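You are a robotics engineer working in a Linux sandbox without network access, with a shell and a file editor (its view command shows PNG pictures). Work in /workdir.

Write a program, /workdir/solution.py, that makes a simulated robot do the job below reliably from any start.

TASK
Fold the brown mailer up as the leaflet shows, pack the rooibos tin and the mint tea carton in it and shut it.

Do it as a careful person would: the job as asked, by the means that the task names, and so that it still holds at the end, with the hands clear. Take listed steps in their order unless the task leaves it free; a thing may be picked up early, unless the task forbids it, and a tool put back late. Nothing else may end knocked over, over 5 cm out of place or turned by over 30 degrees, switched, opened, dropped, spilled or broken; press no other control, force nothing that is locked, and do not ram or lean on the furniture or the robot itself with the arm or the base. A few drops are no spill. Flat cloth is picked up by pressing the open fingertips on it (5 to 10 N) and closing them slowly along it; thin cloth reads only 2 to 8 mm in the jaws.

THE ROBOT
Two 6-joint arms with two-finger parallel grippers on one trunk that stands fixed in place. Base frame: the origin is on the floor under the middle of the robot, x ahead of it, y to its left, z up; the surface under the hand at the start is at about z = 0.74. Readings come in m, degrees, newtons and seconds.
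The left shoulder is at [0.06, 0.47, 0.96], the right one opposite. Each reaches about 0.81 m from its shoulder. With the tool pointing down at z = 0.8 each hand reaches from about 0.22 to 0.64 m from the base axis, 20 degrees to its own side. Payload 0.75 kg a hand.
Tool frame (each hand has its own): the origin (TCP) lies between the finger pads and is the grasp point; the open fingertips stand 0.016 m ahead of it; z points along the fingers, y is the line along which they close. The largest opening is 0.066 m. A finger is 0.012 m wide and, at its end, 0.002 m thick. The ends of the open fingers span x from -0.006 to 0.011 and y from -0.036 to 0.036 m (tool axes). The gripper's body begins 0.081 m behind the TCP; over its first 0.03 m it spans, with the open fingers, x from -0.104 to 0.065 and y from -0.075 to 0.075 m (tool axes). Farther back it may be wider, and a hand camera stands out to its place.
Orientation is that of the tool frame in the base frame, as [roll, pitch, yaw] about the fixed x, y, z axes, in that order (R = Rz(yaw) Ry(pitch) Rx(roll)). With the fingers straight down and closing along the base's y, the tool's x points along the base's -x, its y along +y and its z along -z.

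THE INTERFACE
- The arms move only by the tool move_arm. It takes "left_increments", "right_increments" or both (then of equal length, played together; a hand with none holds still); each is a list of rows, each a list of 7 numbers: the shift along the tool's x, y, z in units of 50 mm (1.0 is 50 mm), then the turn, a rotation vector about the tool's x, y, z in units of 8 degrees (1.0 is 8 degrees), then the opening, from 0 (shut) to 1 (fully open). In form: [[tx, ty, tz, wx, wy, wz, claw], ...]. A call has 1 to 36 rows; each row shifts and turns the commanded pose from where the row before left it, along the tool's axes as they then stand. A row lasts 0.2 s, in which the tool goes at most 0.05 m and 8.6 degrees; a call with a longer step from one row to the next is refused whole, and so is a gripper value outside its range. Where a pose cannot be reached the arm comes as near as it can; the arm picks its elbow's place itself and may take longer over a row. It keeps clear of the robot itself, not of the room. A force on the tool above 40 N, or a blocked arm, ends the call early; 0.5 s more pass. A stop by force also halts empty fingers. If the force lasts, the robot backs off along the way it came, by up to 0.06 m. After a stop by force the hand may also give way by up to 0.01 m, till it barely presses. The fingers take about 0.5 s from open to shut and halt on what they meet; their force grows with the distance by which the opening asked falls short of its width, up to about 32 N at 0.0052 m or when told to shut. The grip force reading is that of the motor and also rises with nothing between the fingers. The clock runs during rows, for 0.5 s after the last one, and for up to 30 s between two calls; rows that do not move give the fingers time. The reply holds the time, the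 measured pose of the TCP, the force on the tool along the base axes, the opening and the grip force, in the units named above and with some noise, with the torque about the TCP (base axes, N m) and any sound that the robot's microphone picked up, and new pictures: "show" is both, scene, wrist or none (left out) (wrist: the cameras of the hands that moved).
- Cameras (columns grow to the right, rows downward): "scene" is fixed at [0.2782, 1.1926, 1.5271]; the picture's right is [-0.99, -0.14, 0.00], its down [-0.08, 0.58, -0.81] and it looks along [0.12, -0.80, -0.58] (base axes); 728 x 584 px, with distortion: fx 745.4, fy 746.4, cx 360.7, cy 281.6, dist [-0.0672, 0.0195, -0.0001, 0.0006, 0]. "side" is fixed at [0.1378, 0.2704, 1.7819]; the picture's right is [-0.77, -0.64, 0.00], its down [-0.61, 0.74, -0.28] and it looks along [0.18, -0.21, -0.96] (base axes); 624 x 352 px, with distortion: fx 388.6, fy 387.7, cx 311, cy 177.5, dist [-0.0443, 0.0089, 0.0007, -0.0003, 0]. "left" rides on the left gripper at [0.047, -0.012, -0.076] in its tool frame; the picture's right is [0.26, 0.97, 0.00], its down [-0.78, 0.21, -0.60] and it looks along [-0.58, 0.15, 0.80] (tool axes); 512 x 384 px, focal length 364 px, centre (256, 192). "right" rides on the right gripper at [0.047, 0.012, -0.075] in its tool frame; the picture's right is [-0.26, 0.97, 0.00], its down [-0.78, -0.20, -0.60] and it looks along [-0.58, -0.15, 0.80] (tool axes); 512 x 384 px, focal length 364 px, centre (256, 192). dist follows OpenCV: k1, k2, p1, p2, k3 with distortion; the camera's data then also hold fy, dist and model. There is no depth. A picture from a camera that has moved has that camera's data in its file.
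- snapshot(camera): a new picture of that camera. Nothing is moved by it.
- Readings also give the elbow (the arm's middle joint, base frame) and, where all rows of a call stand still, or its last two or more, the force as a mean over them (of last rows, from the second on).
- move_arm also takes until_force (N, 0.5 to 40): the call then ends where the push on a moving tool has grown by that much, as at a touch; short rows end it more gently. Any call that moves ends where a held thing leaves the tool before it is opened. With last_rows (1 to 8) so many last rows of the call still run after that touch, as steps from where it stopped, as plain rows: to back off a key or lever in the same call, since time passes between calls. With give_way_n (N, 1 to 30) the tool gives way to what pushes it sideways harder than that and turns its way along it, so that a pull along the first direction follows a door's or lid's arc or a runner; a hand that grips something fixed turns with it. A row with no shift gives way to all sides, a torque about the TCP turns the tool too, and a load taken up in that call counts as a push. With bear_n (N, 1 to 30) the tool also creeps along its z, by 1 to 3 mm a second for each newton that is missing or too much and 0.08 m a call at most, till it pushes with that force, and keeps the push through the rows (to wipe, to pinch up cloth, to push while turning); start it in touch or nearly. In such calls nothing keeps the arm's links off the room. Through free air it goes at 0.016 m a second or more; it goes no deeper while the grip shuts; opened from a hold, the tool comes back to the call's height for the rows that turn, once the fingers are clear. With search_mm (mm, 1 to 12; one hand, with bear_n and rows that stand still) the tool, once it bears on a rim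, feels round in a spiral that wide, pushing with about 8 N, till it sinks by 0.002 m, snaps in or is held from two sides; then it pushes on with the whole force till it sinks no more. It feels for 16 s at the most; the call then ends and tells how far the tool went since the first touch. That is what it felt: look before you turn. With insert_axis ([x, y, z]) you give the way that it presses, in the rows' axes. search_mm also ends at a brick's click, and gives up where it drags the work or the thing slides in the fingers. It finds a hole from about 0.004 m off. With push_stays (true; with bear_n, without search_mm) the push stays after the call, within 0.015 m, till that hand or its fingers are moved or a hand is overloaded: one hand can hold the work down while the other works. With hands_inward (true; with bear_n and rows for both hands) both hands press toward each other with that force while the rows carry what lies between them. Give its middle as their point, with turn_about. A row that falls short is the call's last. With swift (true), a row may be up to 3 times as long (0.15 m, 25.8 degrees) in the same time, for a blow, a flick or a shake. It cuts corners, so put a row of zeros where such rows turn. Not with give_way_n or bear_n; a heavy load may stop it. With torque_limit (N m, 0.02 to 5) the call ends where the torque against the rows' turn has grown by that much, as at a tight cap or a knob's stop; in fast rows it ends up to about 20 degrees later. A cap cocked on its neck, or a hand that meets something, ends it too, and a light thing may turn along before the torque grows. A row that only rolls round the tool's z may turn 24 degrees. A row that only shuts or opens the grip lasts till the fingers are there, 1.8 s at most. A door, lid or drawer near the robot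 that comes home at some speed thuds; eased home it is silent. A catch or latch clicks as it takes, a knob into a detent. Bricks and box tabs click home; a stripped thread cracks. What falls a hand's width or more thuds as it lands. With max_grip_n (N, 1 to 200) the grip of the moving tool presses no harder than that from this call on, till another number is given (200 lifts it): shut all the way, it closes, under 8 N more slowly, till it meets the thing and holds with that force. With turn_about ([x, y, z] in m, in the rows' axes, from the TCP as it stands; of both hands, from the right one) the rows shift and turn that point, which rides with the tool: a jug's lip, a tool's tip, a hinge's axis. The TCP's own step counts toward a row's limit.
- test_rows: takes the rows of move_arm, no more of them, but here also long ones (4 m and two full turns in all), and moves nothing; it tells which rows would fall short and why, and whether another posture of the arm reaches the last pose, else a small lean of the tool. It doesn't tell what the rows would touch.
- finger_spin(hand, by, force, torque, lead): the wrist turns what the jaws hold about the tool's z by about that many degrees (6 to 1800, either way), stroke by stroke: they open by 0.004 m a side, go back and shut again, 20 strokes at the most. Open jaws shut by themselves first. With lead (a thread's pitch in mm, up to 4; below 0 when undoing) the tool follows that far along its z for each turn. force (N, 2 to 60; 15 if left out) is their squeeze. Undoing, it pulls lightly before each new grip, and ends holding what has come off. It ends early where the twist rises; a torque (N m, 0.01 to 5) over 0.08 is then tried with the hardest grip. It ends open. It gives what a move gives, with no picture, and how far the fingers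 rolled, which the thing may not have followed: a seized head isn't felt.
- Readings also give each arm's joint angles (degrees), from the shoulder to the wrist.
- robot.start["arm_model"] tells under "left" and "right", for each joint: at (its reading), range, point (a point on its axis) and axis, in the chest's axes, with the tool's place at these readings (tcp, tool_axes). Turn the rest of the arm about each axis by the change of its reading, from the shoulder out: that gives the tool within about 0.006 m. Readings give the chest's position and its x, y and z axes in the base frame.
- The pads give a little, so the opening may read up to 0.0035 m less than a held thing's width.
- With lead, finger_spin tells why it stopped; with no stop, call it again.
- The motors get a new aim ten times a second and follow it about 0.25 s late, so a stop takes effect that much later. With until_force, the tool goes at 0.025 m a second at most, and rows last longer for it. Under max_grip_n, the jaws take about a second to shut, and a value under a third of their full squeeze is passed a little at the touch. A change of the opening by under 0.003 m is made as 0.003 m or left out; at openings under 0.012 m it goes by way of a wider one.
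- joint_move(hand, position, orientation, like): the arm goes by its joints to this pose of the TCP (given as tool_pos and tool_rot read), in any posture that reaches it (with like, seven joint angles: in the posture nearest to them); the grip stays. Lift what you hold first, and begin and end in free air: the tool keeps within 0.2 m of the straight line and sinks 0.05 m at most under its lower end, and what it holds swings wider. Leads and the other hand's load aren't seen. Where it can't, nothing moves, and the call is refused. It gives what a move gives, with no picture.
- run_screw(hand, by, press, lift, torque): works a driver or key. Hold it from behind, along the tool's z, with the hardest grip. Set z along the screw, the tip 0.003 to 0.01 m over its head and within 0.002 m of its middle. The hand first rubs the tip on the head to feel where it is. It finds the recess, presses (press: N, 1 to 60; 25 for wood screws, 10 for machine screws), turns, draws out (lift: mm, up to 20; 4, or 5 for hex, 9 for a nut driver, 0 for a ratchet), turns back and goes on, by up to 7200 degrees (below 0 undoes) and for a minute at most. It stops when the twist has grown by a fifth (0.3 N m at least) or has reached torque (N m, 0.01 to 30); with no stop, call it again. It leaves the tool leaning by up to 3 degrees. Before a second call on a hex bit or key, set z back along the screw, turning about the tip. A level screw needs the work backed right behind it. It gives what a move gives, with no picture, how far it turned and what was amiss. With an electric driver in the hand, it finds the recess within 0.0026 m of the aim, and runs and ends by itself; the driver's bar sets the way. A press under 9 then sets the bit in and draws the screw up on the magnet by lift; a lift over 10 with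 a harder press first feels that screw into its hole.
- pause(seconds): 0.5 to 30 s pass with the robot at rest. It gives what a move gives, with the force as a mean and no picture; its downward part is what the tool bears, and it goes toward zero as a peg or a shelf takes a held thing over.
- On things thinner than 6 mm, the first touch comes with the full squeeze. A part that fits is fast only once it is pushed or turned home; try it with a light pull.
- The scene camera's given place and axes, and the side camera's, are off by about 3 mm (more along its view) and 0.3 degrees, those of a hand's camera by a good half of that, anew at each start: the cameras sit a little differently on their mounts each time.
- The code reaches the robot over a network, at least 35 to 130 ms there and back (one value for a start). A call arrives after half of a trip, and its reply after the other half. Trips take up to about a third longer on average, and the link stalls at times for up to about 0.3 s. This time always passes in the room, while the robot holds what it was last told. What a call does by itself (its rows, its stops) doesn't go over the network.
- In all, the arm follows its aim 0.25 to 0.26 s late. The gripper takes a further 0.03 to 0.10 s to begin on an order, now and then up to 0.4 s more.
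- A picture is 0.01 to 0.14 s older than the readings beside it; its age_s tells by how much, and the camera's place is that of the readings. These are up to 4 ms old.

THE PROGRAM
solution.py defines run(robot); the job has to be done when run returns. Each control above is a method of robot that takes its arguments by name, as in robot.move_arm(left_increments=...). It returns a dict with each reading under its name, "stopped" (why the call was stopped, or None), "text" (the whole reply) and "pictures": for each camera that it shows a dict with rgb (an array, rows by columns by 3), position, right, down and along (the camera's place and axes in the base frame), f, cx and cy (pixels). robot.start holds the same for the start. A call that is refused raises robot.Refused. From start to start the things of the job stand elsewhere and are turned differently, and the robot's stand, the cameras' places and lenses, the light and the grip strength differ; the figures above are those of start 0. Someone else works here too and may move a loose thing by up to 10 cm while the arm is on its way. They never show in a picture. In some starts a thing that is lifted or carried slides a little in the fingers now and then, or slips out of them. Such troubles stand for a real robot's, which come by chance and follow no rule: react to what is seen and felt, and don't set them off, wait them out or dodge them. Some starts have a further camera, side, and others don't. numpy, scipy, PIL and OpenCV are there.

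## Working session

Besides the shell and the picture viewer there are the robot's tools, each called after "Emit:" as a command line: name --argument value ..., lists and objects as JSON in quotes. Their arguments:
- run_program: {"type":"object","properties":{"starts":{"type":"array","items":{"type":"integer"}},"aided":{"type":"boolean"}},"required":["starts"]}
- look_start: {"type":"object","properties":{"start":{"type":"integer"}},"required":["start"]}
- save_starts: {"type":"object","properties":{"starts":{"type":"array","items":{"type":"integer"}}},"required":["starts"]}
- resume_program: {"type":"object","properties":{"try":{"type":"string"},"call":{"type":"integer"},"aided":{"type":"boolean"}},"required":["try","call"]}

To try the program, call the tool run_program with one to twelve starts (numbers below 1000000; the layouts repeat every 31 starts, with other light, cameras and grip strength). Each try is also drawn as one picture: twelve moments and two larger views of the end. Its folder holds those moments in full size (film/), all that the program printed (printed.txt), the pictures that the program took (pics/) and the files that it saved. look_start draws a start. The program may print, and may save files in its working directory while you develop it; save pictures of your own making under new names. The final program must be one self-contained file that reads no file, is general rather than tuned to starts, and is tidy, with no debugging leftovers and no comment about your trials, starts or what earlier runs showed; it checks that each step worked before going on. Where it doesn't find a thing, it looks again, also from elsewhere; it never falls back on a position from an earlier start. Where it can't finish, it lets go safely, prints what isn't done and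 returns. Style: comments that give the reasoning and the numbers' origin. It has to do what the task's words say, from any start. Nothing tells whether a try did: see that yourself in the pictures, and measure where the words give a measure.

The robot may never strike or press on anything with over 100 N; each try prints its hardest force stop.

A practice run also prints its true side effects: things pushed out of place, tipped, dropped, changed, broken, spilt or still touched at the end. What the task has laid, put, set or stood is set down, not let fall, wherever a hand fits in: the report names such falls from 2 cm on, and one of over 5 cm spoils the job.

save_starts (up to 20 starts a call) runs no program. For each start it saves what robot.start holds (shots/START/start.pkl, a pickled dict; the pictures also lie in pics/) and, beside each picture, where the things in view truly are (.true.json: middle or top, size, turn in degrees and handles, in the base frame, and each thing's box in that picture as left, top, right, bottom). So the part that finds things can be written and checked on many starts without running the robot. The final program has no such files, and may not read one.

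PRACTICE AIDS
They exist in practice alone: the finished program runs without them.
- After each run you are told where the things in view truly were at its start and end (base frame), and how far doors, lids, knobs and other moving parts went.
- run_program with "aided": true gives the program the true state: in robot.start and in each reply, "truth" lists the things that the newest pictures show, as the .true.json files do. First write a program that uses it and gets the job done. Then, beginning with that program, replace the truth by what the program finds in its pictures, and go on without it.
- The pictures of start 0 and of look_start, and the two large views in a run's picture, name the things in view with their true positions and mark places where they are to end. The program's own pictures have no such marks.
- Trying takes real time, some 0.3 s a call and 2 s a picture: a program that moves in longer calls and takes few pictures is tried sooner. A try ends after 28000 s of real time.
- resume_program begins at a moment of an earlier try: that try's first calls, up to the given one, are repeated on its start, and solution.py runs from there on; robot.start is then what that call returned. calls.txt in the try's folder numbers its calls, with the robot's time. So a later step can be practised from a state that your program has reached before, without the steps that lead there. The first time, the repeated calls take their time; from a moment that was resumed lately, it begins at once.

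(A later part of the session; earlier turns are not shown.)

```bash
cd /workdir && cat dev/steps.py
```

```text
def PAD(w=.066,k=1): return np.array([.003,k*w/2,.0164])
def cs(a): return np.cos(np.radians(a)),np.sin(np.radians(a))
def card(**deg): return fold(np.radians([deg.get(n,deg.get(n[:-1],0)) for n in FLAPS]))
def level(az): return np.array([*cs(az),0])
SHOW='both'
class Hand:
    """One arm, spoken to in the box's frame as if it were the left one."""
    def __init__(s,b,h): s.b,s.h,s.a=b,h,b.arm[h]; s.S='L' if h=='left' else 'R'
    def world(s,T): return s.b.W.box()@sided(s.h,T)
    def box(s,T): return sided(s.h,inv(s.b.W.box())@T)
    def vec(s,F): return np.asarray(F,float)*[1,sign(s.h),1]@s.b.W.box()[:3,:3].T
    @property
    def now(s): return s.box(s.a.now)
    @property
    def aim(s): return s.box(s.a.aim)
    def line(s,Ts,w=None,push=None,**kw):
        return s.a.line([s.world(T) for T in (Ts if isinstance(Ts,list) else [Ts])],None if w is None else w/.066,push=None if push is None else s.vec(push),**kw)
    def swing(s,T,w=None,**kw): return s.a.swing(s.world(T),None if w is None else w/.066,**kw)
    def stay(s,n=1,w=None,after=None): return s.a.stay(n,None if w is None else w/.066,after)
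    def run(s,rows,tag='',**kw): return s.b.run(**{s.h:rows},tag=tag,**{'show':SHOW,**kw})
def press(H,T,force=20):
    H.run(H.line(T,push=-force*Z,after=H.line([shifted(T,Z*.006),T],v=.01)),'press')
def let_go(H,*Ts):
    H.run(H.line(list(Ts),after=H.line(H.aim,push=NONE)),'let go')
def pry_pose(edge,out,k,z,gap=.005,lean=8): return at(np.r_[edge,z]+level(out)*gap,tilt(out+180,lean,out-90*k),PAD(.066,k))
def pry(H,edge,out,k,r,top=45,force=7,lean=8,a0=0,lift=1.5):
    o=level(out); T=pry_pose(edge,out,k,0,-.004,lean)
    rows=H.line([pry_pose(edge,out,k,z,.006,lean) for z in (.006,0)],.066,push=[NONE,-4*Z],v=.006)
    H.run(H.stay(2,after=H.line(T,push=-4*Z-o*force,v=.003,after=H.stay(1,after=rows))),'feel')
    d=(apply(H.now,PAD(.066,k))-np.r_[edge,0]); print('    edge at',(d*1e3).round(1)); T=pry_pose(edge,out,k,0,d@o-.001,lean)
    rows=H.line(T,push=-Z-o*force); c0,s0=cs(a0)
    for a in a0+np.r_[1,4,np.arange(9,top-a0+1,6)]:
        c,s=cs(a); rows=H.line(shifted(T,o*r*(c-c0)+Z*r*(s-s0)),push=-force*(o*c+Z*s)+np.interp(a-a0,[0,15],[1.5,lift])*(Z*c-o*s),after=rows)
    H.run(H.stay(10,after=rows),'pry')
    H.run(H.line([shifted(H.aim,o*.012),shifted(H.aim,o*.035)],push=NONE),'free')
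def lid_grip(a,u,y,gam,eps,w,off=0):
    M=card(back=a)['lid']; (cg,sg),(ce,se)=cs(gam),cs(eps); n=M[:3,2]
    return at(apply(M,[.0565+u,y,-THICK/2-off]),frame(-(ce*(cg*M[:3,1]+sg*M[:3,0])+se*n),y=n*ce-se*M[:3,1]),PAD(w,-1))
WATCH=pose([0,.25,.12],tilt(-90,25,-90))
def watch(b,L,R,sigma=None,**deg):
    b.run(left=L.stay(2,after=L.swing(WATCH,.066)),right=R.stay(2,after=R.swing(WATCH,.066)),tag='watch',show='both'); see(b,**deg)
def see(b,loose=.006,**deg):
    b.W.loosen(loose,loose*400); b.W.expect(8,**deg); b.look(SIDES)
    print('    est',' '.join(f'{n}={b.W.angle(n):.0f}' for n in FLAPS if abs(b.W.angle(n))>1.5))
def drag(H,T,to,force=12):
    """Press the card with both open fingertips at T and slide it until the box lies at the pose to."""
    b=H.b; press(H,T,force); A=H.world(T); D=to@inv(b.W.box()); E=D@A; way=unit(E[:3,3]-A[:3,3])
    b.run(**{H.h:H.a.line(E,push=force*(.4*way-Z),v=.012,turn=3)},tag='drag')
    b.W.x[b.W.BOX]=*to[:2,3],np.arctan2(to[1,0],to[0,0])
SWEEP=np.array([(72,-28,20,40),(41,-26,15,40),(43,-3,15,40),(41,13,16,40),(32,27,19,37),(18,37,28,30),(2,40,36,24),(-14,38,37,23)])
def ear_poses(b,wall):
    k=1 if wall=='back' else -1; lean=lambda dy:1/np.tan(np.radians(np.interp(dy,[18,41],[89,b.W.angle(wall)])))
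    return lambda dy,n,z,slope,w=50:at(np.array([k*(56.5+z*lean(dy)-n+w/2),95+dy,z])/1e3,tilt(-90,90-(slope if k>0 else 40),-90),TIP)
def fold_ear(H,wall):
    b=H.b; P=ear_poses(b,wall); dy,n,z,slope=SWEEP[-1]
    H.run(H.line([P(*p) for p in SWEEP[:2]],.05,v=.015),'behind')
    H.run(H.line([P(*p) for p in SWEEP[2:5]],v=.006),'sweep')
    H.run(H.line([P(*p) for p in SWEEP[5:]],v=.006),'sweep')
    rows=None
    for t in np.linspace(1,0,8)[1:]: rows=H.line(P(dy,n*t,z,slope,50*t),.05*t,after=rows)
    H.run(H.stay(15,after=rows),'pinch')
    H.run(H.line([P(10,36,z,slope,60),P(70,36,z+10,slope+8,60)],v=.015,after=H.line(P(dy,36,z,slope,60),.06,v=.002)),'out')
HOLD=at([-.012,.02,.003],tilt(0,0,180),TIP)
def hold(H,T,force=24):
    press(H,T,force)
    for _ in range(2):
        m=H.a.now[:3,0]@H.a.moment; print('    lever',round(m,2))
        if abs(m)<.4: break
        H.b.run(**{H.h:H.a.stay(1,after=H.a.line(H.a.aim@pose(TIP,rv(X,m/.8))@pose(-TIP)))},tag='level')
def up(T,z=.05,y=0,x=0): return shifted(T,np.array([x,y,z]))
ROLL=np.array([(0,20,45,0,-100,0),(15,33,45,0,-100,0),(30,43,45,0,-105,0),(48,52,36,3,-130,0),(68,62,25,9,-160,24),(84,76,20,17,-180,56),(90,95,18,27,-180,56),(91,120,15,35,-180,48),(91,145,10,38,-180,33),(91,165,6,38,-180,19),(91,180,3,38,-180,8.4)])
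def roll_pose(a,psi,lean,pitch,yaw,w,x=.03):
    M=card(outer=a,top=psi/3,inner=psi*2/3)['innerL']; c,s=cs(max(a+psi,65)); off=np.interp(a+psi,[100,185,230],[.0052,.003,.0016])
    p=apply(M,[x,.2286,0])+np.array([0,off*s-.017*c,-off*c-.017*s]); R=rv(X,-lean)@tilt(0,pitch,yaw)
    return at(p,R,PAD(w/1e3,-np.sign(R[1,1])))
ROLL_HOLD=at([-.005,.042,.003],tilt(-90,14,180),TIP)
def leave(H): H.run(H.swing(WATCH,.066,after=H.line([H.aim,up(H.aim,.075),up(H.aim,.1,.1)],push=NONE)),'leave')
def lift(H,z=.02): H.run(H.line([H.aim,up(H.aim,z)],push=NONE),'lift')
def come(H,T,w): H.run(H.line(up(T,.03),after=H.line(up(T,.085),after=H.swing(up(T,.1,.1),w))),'come')
def ears(H):
    b=H.b; P=ear_poses(b,'front'); H.run(H.swing(up(P(*SWEEP[0]),.03),.05),'over'); fold_ear(H,'front')
    P=ear_poses(b,'back'); H.run(H.line([up(P(*SWEEP[0]),.03,.02)]),'over'); fold_ear(H,'back')
    H.run(H.swing(WATCH,.066),'watch')
def bend(a):
    N=.42*np.radians(.45*a)/.084; c,s=cs(a); P=min(12,N*s/max(-c,1e-3))
    return N*np.array([-s,0,c])-P*np.array([c,0,s])
def back_wall(L,R):
    b=L.b; edge=(.186,.1413); T=at([.17,.03,.003],tilt(-90,12,90),TIP)
    b.run(**{L.h:L.swing(pry_pose(edge,90,1,.03),.066),R.h:R.swing(up(T),0)},show='both',tag='over')
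    press(R,T)
    pry(L,edge,90,1,.0543,52)
    Hd=at([-.01,0,.003],tilt(0,0,180),TIP); T=lid_grip(0,.095,.165,0,35,.066,-.008)
    b.run(**{L.h:L.swing(up(T,.08,.03,-.02),after=L.line(up(L.aim,.05,.04,-.04))),R.h:R.swing(up(Hd,.04),.066,after=R.line([R.aim,up(R.aim,.06,.02,-.02)],push=NONE))},tag='turn',show='both')
    see(b,**{'wing'+L.S:28}); press(R,Hd)
    L.run(L.line([T],v=.015),'behind')
    L.run(L.line([lid_grip(0,.09,.125,0,35,.066,-.005),lid_grip(0,.086,.102,0,35,.066,-.005)],v=.008),'under')
    K=np.array([(0,.086,.102,0,35,.066),(15,.084,.087,15,33,.066),(30,.084,.08,22,24,.05),(45,.084,.079,25,14,.03),(60,.084,.079,25,6,.016),(80,.084,.079,25,0,.014)])
    P=lambda a:[np.interp(a,K[:,0],K[:,i]) for i in range(6)]
    for a0,a1 in ((3,30),(33,80)):
        rows=None
        for a in np.arange(a0,a1+1,3): rows=L.line(lid_grip(*P(a)),P(a)[5],after=rows,v=.008,push=card(back=a)['back'][:3,2]*np.interp(a,[0,20,40,80],[0,1.8,1.8,3.5]))
        L.run(rows,f'a{a1}')
    G=lambda a,w=THICK,y=.079:lid_grip(a,.084,y,25+3*max(a-110,0)/36,np.interp(a,[110,130,146],[0,-8,-18]),w)
    L.run(L.line(G(84,.014),push=bend(84)*X),'up'); L.run(L.stay(2,0,after=L.line(G(84),0)),'grasp')
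    L.run(L.line(G(86),push=bend(86)),'down')
    R.run(R.swing(WATCH,after=R.line([R.aim,up(R.aim,.03),up(R.aim,.08,.22,-.01)],push=NONE)),'leave')
    for A in ((90,95,100,105,110),(115,120,125,130),(134,138,142,145,147)):
        L.run(L.line([G(a) for a in A],push=[bend(a) for a in A]),f'a{A[-1]}')
    for _ in range(3): L.run(L.stay(30),'wait')
    A=np.arange(140,89,-10); L.run(L.line([G(a) for a in A],push=[bend(a)*max(.3,(a-88)/58) for a in A]),'back')
    L.run(L.stay(2,.04,after=L.line(L.aim,push=NONE)),'open')
    L.run(L.line(L.aim@pose([0,0,-.08])),'out')
    b.run(**{L.h:L.swing(WATCH,.066),R.h:R.stay(1)},tag='watch',show='both'); see(b,**{'back':85,'wing'+L.S:3,'lid':0})
def front_wall(L,R):
    b=L.b; Hd=at([.034,.042,.003],tilt(0,20,180),TIP); mid=at([-.027,.025,.003],tilt(-90,28,90),[-.003,0,.0164]); edge=(-.119,.04)
    R.run(R.line([up(mid,.06,.03,-.008),up(mid,.02,0,-.008)],.03,after=R.swing(up(mid,.1,.18,-.05))),'over')
    drag(R,up(mid,0,0,-.008),pose([.44,0,TABLE]))
    b.run(**{R.h:R.line([R.aim,up(R.aim,.02)],push=NONE),L.h:L.line(pry_pose(edge,180,1,.05),after=L.swing(up(pry_pose(edge,180,1,.08),0,.12)))},tag='over',show='both'); see(b)
    press(R,mid,20)
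    pry(L,edge,180,1,.0625,52,10.5,lift=4)
    front_wall2(L,R)
def front_wall2(L,R):
    b=L.b; Hd=at([.034,.042,.003],tilt(0,20,180),TIP)
    b.run(**{L.h:L.line(up(L.aim,.04,.1)),R.h:R.line([R.aim,up(R.aim,.03,.01),up(R.aim,.09,.2,-.04)],push=NONE)},tag='aside'); watch(b,L,R,front=15,back=None)
    come(R,Hd,.066); press(R,Hd,20); L.run(L.swing(up(front_pose(12,.066),.06,.04),.012),'over')
    P=front_pose
    def F(a): c,s=cs(a); N=.42*np.radians(max(.45*a,15))/.048; return N*np.array([s,0,c])+np.interp(a,[70,125,150],[0,.7,.5])*N*np.array([c,0,-s])
    L.run(L.line([P(10,.07),P(14,.052),P(28)],v=.012),'under')
    for A in ((36,44,52,60,68,76,84,92),(100,108,116,124),(130,136,142,146,150)): L.run(L.line([P(a) for a in A],push=[F(a) for a in A]),f'a{A[-1]}')
    for _ in range(3): L.run(L.stay(30),'wait')
    A=(140,128,116,104,92,80); L.run(L.line([P(a) for a in A],push=[F(a)*max(0,a-90)/62 for a in A]),'back')
    L.run(L.line([up(L.aim,.02,0,-.015),up(L.aim,.08,.04,-.015)]),'up'); lift(R,.075)
    watch(b,L,R,front=86,back=None)
def against(p,n,R,w):
    """The pose in which the fingertips' end just touches, at p, a face with the normal n."""
    m=n@R; return at(p+n*(.0048*abs(m[0])+(w/2+.0033)*abs(m[1])),R,TIP)
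def front_pose(a,r=.048):
    lean=np.interp(a,[40,110],[0,25]); M=card(front=a)['front']; R=rv(X,-lean)@tilt(0,np.interp(a,[30,90],[35,42]),-lean)
    if a<30: return at(apply(M,[-.0565-r,.07,-THICK/2]),R,[-.0017,0,.0164])
    return against(apply(M,[-.0565-r,.07,-THICK/2]),-M[:3,2],R,.012)
def all_ears(L,R):
    b=L.b; come(R,HOLD,.066); drag(R,HOLD,pose([.41,0,TABLE]),15)
    b.run(**{R.h:R.line([R.aim,up(R.aim,.02)],push=NONE),L.h:L.stay(1)},tag='off',show='both'); see(b); hold(R,HOLD)
    ears(L); leave(R); watch(b,L,R,fearL=98,bearL=98,front=None,back=None); come(L,HOLD,.066); hold(L,HOLD)
    ears(R); b.W.expect(3,fearR=98,bearR=98,back=84)
    lift(L); L.run(L.line(up(ROLL_HOLD,.02),0),'shift'); press(L,ROLL_HOLD,22)
def roll(H):
    b=H.b; edge=(-.012,.2286); H.run(H.swing(pry_pose(edge,90,-1,.03),.066),'over'); see(H.b)
    pry(H,edge,90,-1,.067,57); see(H.b,.002,**{'inner'+H.S:14,'top'+H.S:5})
    T=roll_pose(*ROLL[0]); H.run(H.line([up(T,.004,.025),up(T,0,.008),T],v=.008,after=H.swing(up(T,.05,.04),0)),'under')
    for i,j in ((0,4),(4,6),(6,8),(8,10)):
        rows=None
        for t in np.arange(i,j,.25)+.25:
            k=[np.interp(t,np.arange(len(ROLL)),c) for c in ROLL.T]; rows=H.line(roll_pose(*k),k[5]/1e3 if t!=9.75 else .012,after=rows,v=.008)
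        H.run(rows,f'roll{j}')
    H.run(H.stay(10),'pinch')
EDGE=np.array([.0078,0,.0164])
RAISE=np.array([(0,20,15,50),(15,33,17,50),(30,43,20,52),(48,47,28,60),(68,47,37,70),(88,47,45,78),(91,70,48,80)])
def raise_pose(a,psi,d,lean,x=-.01):
    R=tilt(-90,lean,-90); c,s=cs(max(a+psi,110-lean)); n=np.array([0,s,-c])
    return at(apply(card(outer=a,top=psi/4,inner=psi*3/4)['innerL'],[x,.2286,0])-d/1e3*np.array([0,c,s])+n*(THICK/2+.0048*abs(n@R[:,0])),R,TIP)
def ridge_pose(y,z,lean=80,x=-.01): return at([x,y,z],tilt(-90,lean,-90),EDGE)
def push_pose(psi,r=.048,x=-.01):
    M=card(outer=91,top=60,inner=psi-61)['innerL']
    return against(apply(M,[x,.1681+r,-THICK/2]),-M[:3,2],tilt(90,np.interp(psi,[110,170],[14,27]),180),0)

CAGE=np.array([(134,98,28,14,66),(90,92,26,16,66),(70,78,24,21,66),(64,64,20,27,66),(58,61,17,31,46),(57,46,15,35,46),(69,35,10,38,32),(80,30,6,38,19),(90,29,3,38,9)])
def cage_pose(y,z,lean,pitch,w,x=.03): return at([x,y/1e3,z/1e3],rv(X,-lean)@tilt(0,pitch,180+np.interp(z,[78,98],[0,22])),PAD(w/1e3,1))
def key(K,t): return [np.interp(t,np.arange(len(K)),c) for c in K.T]
def side(H,O):
    b=H.b; edge=(-.012,.2286); H.run(H.swing(pry_pose(edge,90,-1,.03),.066),'over'); see(H.b)
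    pry(H,edge,90,-1,.067,57); see(H.b,.002,**{'inner'+H.S:14,'top'+H.S:5})
    T=roll_pose(*ROLL[0],x=-.005); H.run(H.line([up(T,.004,.025),up(T,0,.008),T],v=.008,after=H.swing(up(T,.05,.04),0)),'under')
    K=lambda t:raise_pose(*key(RAISE,t))
    rows=H.line([roll_pose(*key(ROLL,t),x=-.005) for t in np.arange(0,2,.25)+.25],v=.008)
    H.run(H.line([K(t) for t in np.arange(2,3,.25)+.25],v=.008,after=rows),'raise3')
    for i,j in ((3,5),(5,6)):
        H.run(H.line([K(t) for t in np.arange(i,j,.25)+.25],.062,v=.008),f'raise{j}')
    for y,z,fy,fz in ((.083,.0715,3,6),(.082,.071,6,10),(.080,.070,8,14),(.079,.068,6,18)):
        H.run(H.stay(3,after=H.line(ridge_pose(y,z),push=np.array([0,-fy,-fz]))),f'ridge{fz}')
    H.run(H.stay(15),'wait')
    H.run(H.line([H.aim,up(H.aim,.02,.01),up(H.aim,.035,.05),up(H.aim,.035,.095)],push=NONE,v=.012),'off')
    T=cage_pose(*CAGE[0]); H.run(H.line(T,after=H.swing(up(T,.01,.03),.066),v=.01),'cage')
    for i,j in ((0,3),(3,4),(4,6)):
        rows=None
        for t in np.arange(i,j,.25)+.25: k=key(CAGE,t); rows=H.line(cage_pose(*k),k[4]/1e3,after=rows,v=.008)
        H.run(rows,f'roll{j}')
    H.run(H.line(cage_pose(76,33,6,38,30)),'centre')
    H.run(H.stay(6,0),'pinch'); T=cage_pose(90,33,3,38,9)
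    for f in (0,8,14):
        H.run(H.stay(3,after=H.line(T,push=Z*f)),f'up{f}')
        if H.a.width<.0105: break
    H.run(H.line(T,push=-Z*10),'down')
    O.run(O.line([O.aim,up(O.aim,.02,.005),up(O.aim,.08,.03),up(O.aim,.11,.12)],push=NONE),'leave'); n=0
    for lean in range(-3,-22,-3):
        r=H.run(H.stay(2,after=H.line(cage_pose(90,33,lean,38,9))),f'lean{lean}'); n+=r.get('heard','').count('click')
        if n>=2: break
    H.run(H.stay(2,after=H.line(cage_pose(90,33,lean-9,38,9),turn=3)),'home')
    H.run(H.stay(4,.035,after=H.line(H.aim,push=NONE)),'open')
    H.run(H.line([H.aim@pose([0,0,-.06]),up(H.aim@pose([0,0,-.07]),.03,.06)]),'out')
```

```bash
cd /workdir && cat dev/base.py dev/kin.py dev/card.py dev/ctl.py dev/devrun.py
```

```text
import numpy as np, cv2, pickle, time
from scipy.spatial.transform import Rotation as Rot
np.set_printoptions(precision=4, suppress=True, linewidth=200)
SIDES=('left','right')
X,Y,Z=np.eye(3)
def pose(p,R=np.eye(3)):
    T=np.eye(4); T[:3,:3]=R; T[:3,3]=p; return T
def unit(v):
    v=np.asarray(v,float); return v/np.linalg.norm(v)
def frame(z,x=None,y=None):
    z=unit(z)
    if x is not None:
        x=unit(np.asarray(x,float)-z*np.dot(x,z)); y=np.cross(z,x)
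    else:
        y=unit(np.asarray(y,float)-z*np.dot(y,z)); x=np.cross(y,z)
    return np.array([x,y,z]).T
def rv(axis,deg): return cv2.Rodrigues(unit(axis)*np.radians(deg))[0]
def rotvec(R): return Rot.from_matrix(R).as_rotvec()
DOWN=frame([0,0,-1],x=[-1,0,0])
def read_pose(r,s): return pose(r[s+'_tool_pos'],Rot.from_euler('xyz',r[s+'_tool_rot'],degrees=True).as_matrix())
def between(A,B,t):
    return pose(A[:3,3]*(1-t)+B[:3,3]*t,A[:3,:3]@cv2.Rodrigues(rotvec(A[:3,:3].T@B[:3,:3])*t)[0])
def gap(A,B):
    return np.linalg.norm(A[:3,3]-B[:3,3]),np.degrees(np.linalg.norm(rotvec(A[:3,:3].T@B[:3,:3])))
def row(A,B,g):
    D=np.linalg.inv(A)@B
    return [*(D[:3,3]/0.05),*(np.degrees(rotvec(D[:3,:3]))/8),float(g)]
def at(p,R,tip): return pose(np.asarray(p,float)-R@np.asarray(tip,float),R)
def mirror(T):
    M=np.diag([1,-1,1.]); return pose(M@T[:3,3],M@T[:3,:3]@M)
def sided(h,T): return T if h=='left' else mirror(T)
def other(h): return 'right' if h=='left' else 'left'
def tilt(az,deg,yaw):
    """Fingers down, turned by yaw, then leant by deg so that they point toward azimuth az."""
    return rv([np.sin(np.radians(az)),-np.cos(np.radians(az)),0],deg)@rv(Z,yaw)@DOWN
def shifted(T,d): return pose(T[:3,3]+d,T[:3,:3])
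class Failed(Exception): pass
class Chain:
    J=[0,1,3,4,5,6]
    def __init__(s,m,chest=(0,0,0.96)):
        s.at=np.radians(np.array(m['at'])[s.J]); s.lim=np.radians(np.array(m['range'])[s.J])
        s.pt=np.array(m['point'])[s.J]+chest; s.ax=np.array([unit(m['axis'][j]) for j in s.J])
        U,_,V=np.linalg.svd(np.array(m['tool_axes']).T)
        s.T0=pose(np.array(m['tcp'])+chest,U@V)
        s.K=np.array([[[0,-a[2],a[1]],[a[2],0,-a[0]],[-a[1],a[0],0]] for a in s.ax]); s.K2=s.K@s.K
    def fk(s,q,full=False):
        d=(q-s.at)[:,None,None]; Rs=np.eye(3)+np.sin(d)*s.K+(1-np.cos(d))*s.K2
        R=np.eye(3); p=np.zeros(3); P=np.empty((6,3)); A=np.empty((6,3))
        for i in range(6):
            P[i]=R@s.pt[i]+p; A[i]=R@s.ax[i]; R=R@Rs[i]; p=P[i]-R@s.pt[i]
        T=pose(p,R)@s.T0
        if not full: return T
        return T,np.vstack([np.cross(A,T[:3,3]-P).T,A.T]),P
    def ik(s,T,q,n=40):
        q=np.array(q,float)
        for _ in range(n):
            C,J,_=s.fk(q,True)
            e=np.r_[T[:3,3]-C[:3,3],rotvec(T[:3,:3]@C[:3,:3].T)]
            if np.abs(e).max()<1e-6: break
            d=J.T@np.linalg.solve(J@J.T+1e-6*np.eye(6),e)
            q+=d*min(1,0.4/np.abs(d).max())
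        return q
    def posture(s,T):
        """Joint angles for a pose with the elbow up and the wrist bent down."""
        w=T[:3,3]-.2*T[:3,2]-s.pt[0]; a=-np.arctan2(w[1],w[0]); q=np.array([a,.5,1.4,0,1.2,0])
        q[5]=min(np.radians(np.arange(-180,180,60)),key=lambda r:gap(s.fk(np.r_[q[:5],r]),T)[1])
        q=s.ik(T,q)
        if q[4]<0: q[3:]=q[3]+np.pi,-q[4],q[5]+np.pi
        return (q+np.pi)%(2*np.pi)-np.pi
    def room(s,q): return np.degrees(np.minimum(q-s.lim[:,0],s.lim[:,1]-q).min())
def read_q(r,h): return np.radians(np.array(r[h+'_joint angles'])[Chain.J])
BULK=np.array([[(-35,-77,-112),(27,77,-70)],[(-35,-25,-215),(25,25,-112)],[(-112,-22,-150),(-35,22,-93)],[(27,-30,-97),(63,8,-72)]])/1e3
def hand_boxes(w,k=1):
    finger=np.array([[(-26,5,-70),(24,32,-40)],[(-18,3,-40),(17,22,-10)],[(-10,0,-10),(13,12,16)]])/1e3+[0,w/2,0]
    return np.concatenate([np.sort(BULK*[1,k,1],1),finger,np.sort(finger*[1,-1,1],1)])
_CORNERS=np.array([p for p in np.ndindex(4,4,4) if sum(v in (0,3) for v in p)>=2])/3
def hand_points(w,k=1):
    b=hand_boxes(w,k); return (b[:,None,0]+_CORNERS*(b[:,1]-b[:,0])[:,None]).reshape(-1,3)
def spacing(A,wa,B,wb):
    """Least distance between two hands."""
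    def one(A,wa,B,wb,k):
        D=np.linalg.inv(B)@A; p=(hand_points(wa,k)@D[:3,:3].T+D[:3,3])[:,None]; b=hand_boxes(wb,-k)
        return np.maximum(b[:,0]-p,p-b[:,1]).max(2).min()
    return min(one(A,wa,B,wb,1),one(B,wb,A,wa,-1))
THICK=0.0028
def _arc(cx,cy,r,a0,a1,n=5): return [(cx+r*np.cos(a),cy+r*np.sin(a)) for a in np.radians(np.linspace(a0,a1,n))]
def _sym(half): return half+[(x,-y) for x,y in half[::-1]]
def make_panels():
    P={}
    P['base']=(None,None,None,_sym([(-56.5,98.3),(56.5,98.3)]))
    P['front']=('base',(-56.5,0),(0,1),_sym(_arc(-119,0,10,0,90)+[(-119,95),(-56.5,95)]))
    P['back']=('base',(56.5,0),(0,-1),_sym([(56.5,95),(119.5,95)]))
    P['lid']=('back',(119.5,0),(0,-1),_sym([(119.5,88),(229.2,88)]))
    P['tuck']=('lid',(229.2,0),(0,-1),_sym([(229.2,83.3)]+_arc(268,65.3,18,90,0)))
    for n,s in (('L',1),('R',-1)):
        m=lambda pts:[(x,s*y) for x,y in pts]
        ear=[(59,95),(59,142.7),(63,146.6),(101,146.6),(115.6,120.5),(117.5,95)]
        P['fear'+n]=('front',(0,95*s),(s,0),m([(-x,y) for x,y in ear]))
        P['bear'+n]=('back',(0,95*s),(s,0),m(ear))
        P['wing'+n]=('lid',(0,87*s),(s,0),m([(121.7,88),(126,101),(137.5,115.7),(152.5,130),(168.7,141.3),(204.5,141.3),(223,88)]))
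        P['outer'+n]=('base',(0,98.3*s),(s,0),m([(-57.5,98.3),(-57.5,161.4),(57.5,161.4),(57.5,98.3)]))
        P['top'+n]=('outer'+n,(0,161.4*s),(s,0),m([(-53.3,161.4),(-53.1,168.1),(53.1,168.1),(53.3,161.4)]))
        P['inner'+n]=('top'+n,(0,168.1*s),(s,0),m([(-53.1,168.1),(-51,228.6),(-40,228.6),(-38,231.6),(-21,231.6),(-19,228.6),(19,228.6),(21,231.6),(38,231.6),(40,228.6),(51,228.6),(53.1,168.1)]))
    return P
PANELS=make_panels()
SLOTS=[[(x*18,s*89.5),(x*41,s*89.5),(x*41,s*93.5),(x*18,s*93.5)] for x in (1,-1) for s in (1,-1)]
NONE=np.zeros(3); TIP=np.array([.003,0,.0164]); STIFF=np.degrees([2.8,4.6,4.0,1.4,.9,.3])
def lead(chain,q,way):
    """Degrees by which a joint's aim must lead it, going up (+1), down (-1) or standing (0)."""
    _,_,P=chain.fk(q,True); r=np.hypot(*(P[[2,4]]-P[1])[:,:2].T); load=(r[0]*.85+r[1]*1.25)*9.81-6.9
    up=np.array([.17,.75-.15*load,.45,.15,.1,.15]); down=np.array([-.17,-1.58-.25*load,-.48,-.22,-.38,-.12])
    return np.radians((up+down)/2+way*(up-down)/2)
class Arm:
    def __init__(s,name,start,world):
        s.name,s.chain,s.world=name,world.chain[name],world; s.read(start)
        s.cmd=read_pose(start,name); s.q=s.qm.copy(); s.way=np.zeros(6); s.trim=np.zeros(6); s.push=NONE; s.grip=round(s.width/.066,2)
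    def read(s,r):
        s.qm=s.chain.ik(read_pose(r,s.name),read_q(r,s.name)); s.width=r[s.name+'_gripper_width']; s.force=np.array(r[s.name+'_contact_force']); s.moment=np.array(r[s.name+'_moment'])
    @property
    def off(s): return s.world.x[s.world.OFF[s.name]]
    @property
    def now(s): return s.chain.fk(s.qm+s.off)
    @property
    def aim(s): return s.chain.fk(s.q+s.off)
    def last(s,rows): return rows[-1] if rows else (s.q,s.grip,s.push)
    def line(s,targets,grip=None,v=.025,turn=6,after=None,push=None):
        """Rows (joint angles, opening, force to exert) along straight lines through the given true poses."""
        out=list(after or []); q,g,F=s.last(out); g=g if grip is None else grip; A=s.chain.fk(q+s.off); q=q+s.off
        targets=targets if isinstance(targets,list) else [targets]
        for B,G in zip(targets,np.broadcast_to(F if push is None else push,(len(targets),3))):
            d,a=gap(A,B); n=max(1,int(np.ceil(max(d/v,a/turn,np.linalg.norm(G-F)/5)-1e-6)))
            for k in range(n):
                T=between(A,B,(k+1)/n); q=s.chain.ik(T,q)
                if gap(s.chain.fk(q),T)[0]>2e-4 or s.chain.room(q-s.off)<2: raise Failed(f'{s.name} hand cannot reach {T[:3,3].round(3)} {np.degrees(q).round()}')
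                out.append((q-s.off,g,F+(G-F)*(k+1)/n))
            A,F=B,G
        return out
    def swing(s,T,grip=None,v=.04,after=None):
        """Rows to a pose, by even turns of the joints; slower toward the end so that the arm does not overrun."""
        out=list(after or []); q0,g,_=s.last(out); g=g if grip is None else grip
        q1=s.chain.posture(T)-s.off
        if gap(s.chain.fk(q1+s.off),T)[0]>2e-4 or s.chain.room(q1)<2: raise Failed(f'{s.name} hand cannot reach {T[:3,3].round(3)} {np.degrees(q1).round()}')
        F=[s.chain.fk(q0+(q1-q0)*t) for t in np.linspace(0,1,9)]; n=int(np.ceil(8*max(max(d/v,a/7) for d,a in map(gap,F,F[1:]))))
        steps=np.cumsum([.5]+[1]*max(n-1,0)+[.5,.2]); return out+[(q0+(q1-q0)*t/steps[-1],g,NONE) for t in steps]
    def stay(s,n=1,grip=None,after=None):
        out=list(after or []); q,g,F=s.last(out); return out+[(q,g if grip is None else grip,F)]*n
    def poses(s,rows):
        """The poses to command so that the joints, held back by their friction and their load, pass through the rows."""
        out=[]; there=(s.q if s.push.any() else s.qm).copy(); A=s.cmd
        for q,g,F in rows:
            T,J,_=s.chain.fk(q,True); load,more=(J.T@np.r_[f,np.cross(T[:3,:3]@TIP,f)]/STIFF for f in (F,F-s.push))
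            move=abs(q-there)>np.radians(.08); way=np.where(move,np.sign(q-there),np.where(abs(more)>np.radians(.08),np.sign(more),s.way))
            s.trim[way!=s.way]=0; s.way=way; there[move]=q[move]
            B=s.chain.fk(q+lead(s.chain,q,s.way)+s.trim+load); d,a=gap(A,B); n=int(np.ceil(max(d/.049,a/7.9,1e-9)))
            out.append([(between(A,B,(k+1)/n),g) for k in range(n)]); A=B; s.q,s.grip,s.push=q,g,F
        return out
class Bot:
    def __init__(s,robot):
        s.robot=robot; s.r=robot.start; s.n=0; s.log=[]
        if STATE:
            s.__dict__.update(pickle.loads(STATE)); s.W=World({h:Chain(ARM[h]) for h in SIDES}); s.W.__dict__.update(s.w)
            s.arm={h:Arm(h,s.r,s.W) for h in SIDES}
            for h in SIDES: s.arm[h].__dict__.update(s.a[h])
        else:
            s.W=World({h:Chain(robot.start['arm_model'][h]) for h in SIDES}); s.arm={h:Arm(h,s.r,s.W) for h in SIDES}
        s.left,s.right=s.arm['left'],s.arm['right']
    def took(s,r,tag,hands=()):
        s.r=r; s.n+=1
        for a in s.arm.values(): a.read(r)
        B=inv(s.W.box())
        for h in hands:
            a=s.arm[h]; M=B@a.now; C=B@a.aim
            print(f"#{s.n} {tag} {h[0]}",*(M[:3,3]*1e3).round().astype(int),'e',*((M[:3,3]-C[:3,3])*1e3).round().astype(int),'F',*a.force.round().astype(int),f'w{a.width*1e3:.0f}',(r['stopped'] or '')[:60],end='| ')
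        odd={k:v for k,v in r.items() if not k.startswith(('left_','right_','chest')) and k not in ('clock','text','pictures','truth','stopped') and 'allow a turn' not in k}
        if odd: print('  ODD',odd)
        if r.get('truth') and r['pictures']: print(angles(r))
        elif hands: print()
        s.log.append(dict(tag=tag,r=r,n=s.n)); s.note()
    def note(s):
        if not s.log: return
        s.log[-1]['state']=pickle.dumps(dict(w={k:v for k,v in s.W.__dict__.items() if k!='chain'},a={h:{k:v for k,v in a.__dict__.items() if k not in ('chain','world')} for h,a in s.arm.items()},n=s.n,**{k:v for k,v in s.__dict__.items() if k.startswith('m_')}))
    def run(s,left=None,right=None,tag='',**kw):
        plans={h:list(p) for h,p in (('left',left),('right',right)) if p}; n=max(map(len,plans.values()))
        s.check(plans,n,tag)
        P={h:s.arm[h].poses(p+[p[-1]]*(n-len(p))) for h,p in plans.items()}; flat={h:[] for h in P}
        for i in range(n):
            m=max(len(P[h][i]) for h in P)
            for h in P: flat[h]+=P[h][i]+[P[h][i][-1]]*(m-len(P[h][i]))
        n=len(next(iter(flat.values())))
        for i in range(0,n,36):
            args=dict(kw)
            if i+36<n: args.pop('show',None)
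            for h in P:
                a=s.arm[h]; args[h+'_increments']=rows=[]
                for B,g in flat[h][i:i+36]: rows.append(row(a.cmd,B,g)); a.cmd=B
            r=s.robot.move_arm(**args); s.took(r,tag,P if i+36>=n or r['stopped'] else ())
            if r['stopped'] and 'left the tool' in r['stopped']:
                for h in P: s.arm[h].cmd=read_pose(r,h)
                return r
            if r['stopped'] or any('out of reach' in k for k in r): raise Failed(f"stopped: {r['stopped']}")
        return r
    def check(s,plans,n,tag):
        worst={}
        for i in range(n):
            H=[]
            for h,a in s.arm.items():
                q,g,_=plans[h][min(i,len(plans[h])-1)] if h in plans else a.last([]); T=a.chain.fk(q+a.off); H+=[T,g*.066]
                p=apply(T,hand_points(g*.066,sign(h))); d=np.maximum(p[:,0]-.178,np.maximum(p[:,2]-.833,.783-p[:,2])).min()
                worst[h+' stand']=min(worst.get(h+' stand',1),d); worst[h+' table']=min(worst.get(h+' table',1),p[:len(BULK)*len(_CORNERS),2].min()-TABLE)
            worst['hands']=min(worst.get('hands',1),spacing(*H))
        for k,d in worst.items():
            if d<.008: print(f'   CLOSE {tag}: {k} {d*1e3:.0f}')
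            if d<-.002: raise Failed(f'{tag}: {k} would collide {s.W.x[36:39]}')
    def views(s,names=None):
        return [s.W.view(n,p,*((s.arm[n].qm,s.arm[n].width) if n in SIDES else ())) for n,p in s.r['pictures'].items() if names is None or n in names]
    def look(s,names=None,wide=False):
        out=[s.W.look([v],wide) for v in s.views(names)]; print('    look',out,(s.W.x[s.W.BOX]*[1e3,1e3,57.3]).round(1)); s.note(); return out
    def settle(s,hands,tol=.0012,n=3,**kw):
        for _ in range(n):
            P={}
            for h in hands:
                a=s.arm[h]
                if gap(a.now,a.aim)[0]>tol:
                    e=a.q-a.qm; a.trim+=.7*e*(np.sign(e)==a.way); P[h]=a.stay(1)
            if not P: break
            s.run(**P,tag='settle',**kw)
    def calibrate(s):
        W=s.W; V=s.views()
        for v in V:
            if v.name in SIDES: W.mount_from_fingers(v)
        F=[v for v in V if v.name not in SIDES]; W.find_blank(F)
        for v in F: W.look([v])
        for k,(p,az,deg,yaw) in enumerate(CAL):
            B=W.box(); P={h:s.arm[h].stay(2,after=s.arm[h].swing(B@sided(h,pose(p,tilt(az,deg,yaw))),1)) for h in SIDES}
            s.run(**P,show='wrist',tag='cal'); s.look(wide=k<2)
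CAL=[((-.04,.16,.2),0,0,-20),((.02,.17,.13),180,20,-10),((-.04,.14,.09),0,0,10),((.02,.2,.1),-90,20,-20),((-.01,.21,.13),0,0,-75),((.08,.18,.13),0,0,-125)]
def short(n): return ''.join(w[0] for w in n.replace('brown mailer ','').split())
TRUE={'front wall':'front','back wall':'back','lid':'lid','lid flap':'tuck','tuck flap':'tuck'}
for _s,_S in (('left','L'),('right','R')): TRUE.update({f'{_s} front ear':'fear'+_S,f'{_s} back ear':'bear'+_S,f'{_s} lid wing':'wing'+_S,f'{_s} outer wall':'outer'+_S,f'{_s} wall top':'top'+_S,f'{_s} inner wall':'inner'+_S})
def true_angles(r): return {TRUE.get(t['name'][13:],t['name']):t['now'] for t in r.get('truth',[]) if 'now' in t and t['name'].startswith('brown')}
def angles(r):
    m={t['name']:t for t in r.get('truth',[])}.get('brown mailer')
    return (f"T {m['centre'][0]*1e3:.0f} {m['centre'][1]*1e3:.0f} {m['yaw']+90:.0f}{' TILT%d'%m['tilt'] if m['tilt'] else ''} " if m else 'T ')+' '.join(f"{k}={t:.0f}" for k,t in sorted(true_angles(r).items()) if abs(t)>1.5)
import sys, traceback
def run(robot):
    old=sys.stdout; sys.stdout=open('out.txt','w'); b=None
    try: b=Bot(robot); job(b)
    except Exception as e: print('EXC',repr(e)[:200],[f'{f.name}:{f.lineno}' for f in traceback.extract_tb(e.__traceback__)][1:6])
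    finally:
        if b: pickle.dump(b.log,open('log.pkl','wb'))
        sys.stdout.close(); sys.stdout=old
```

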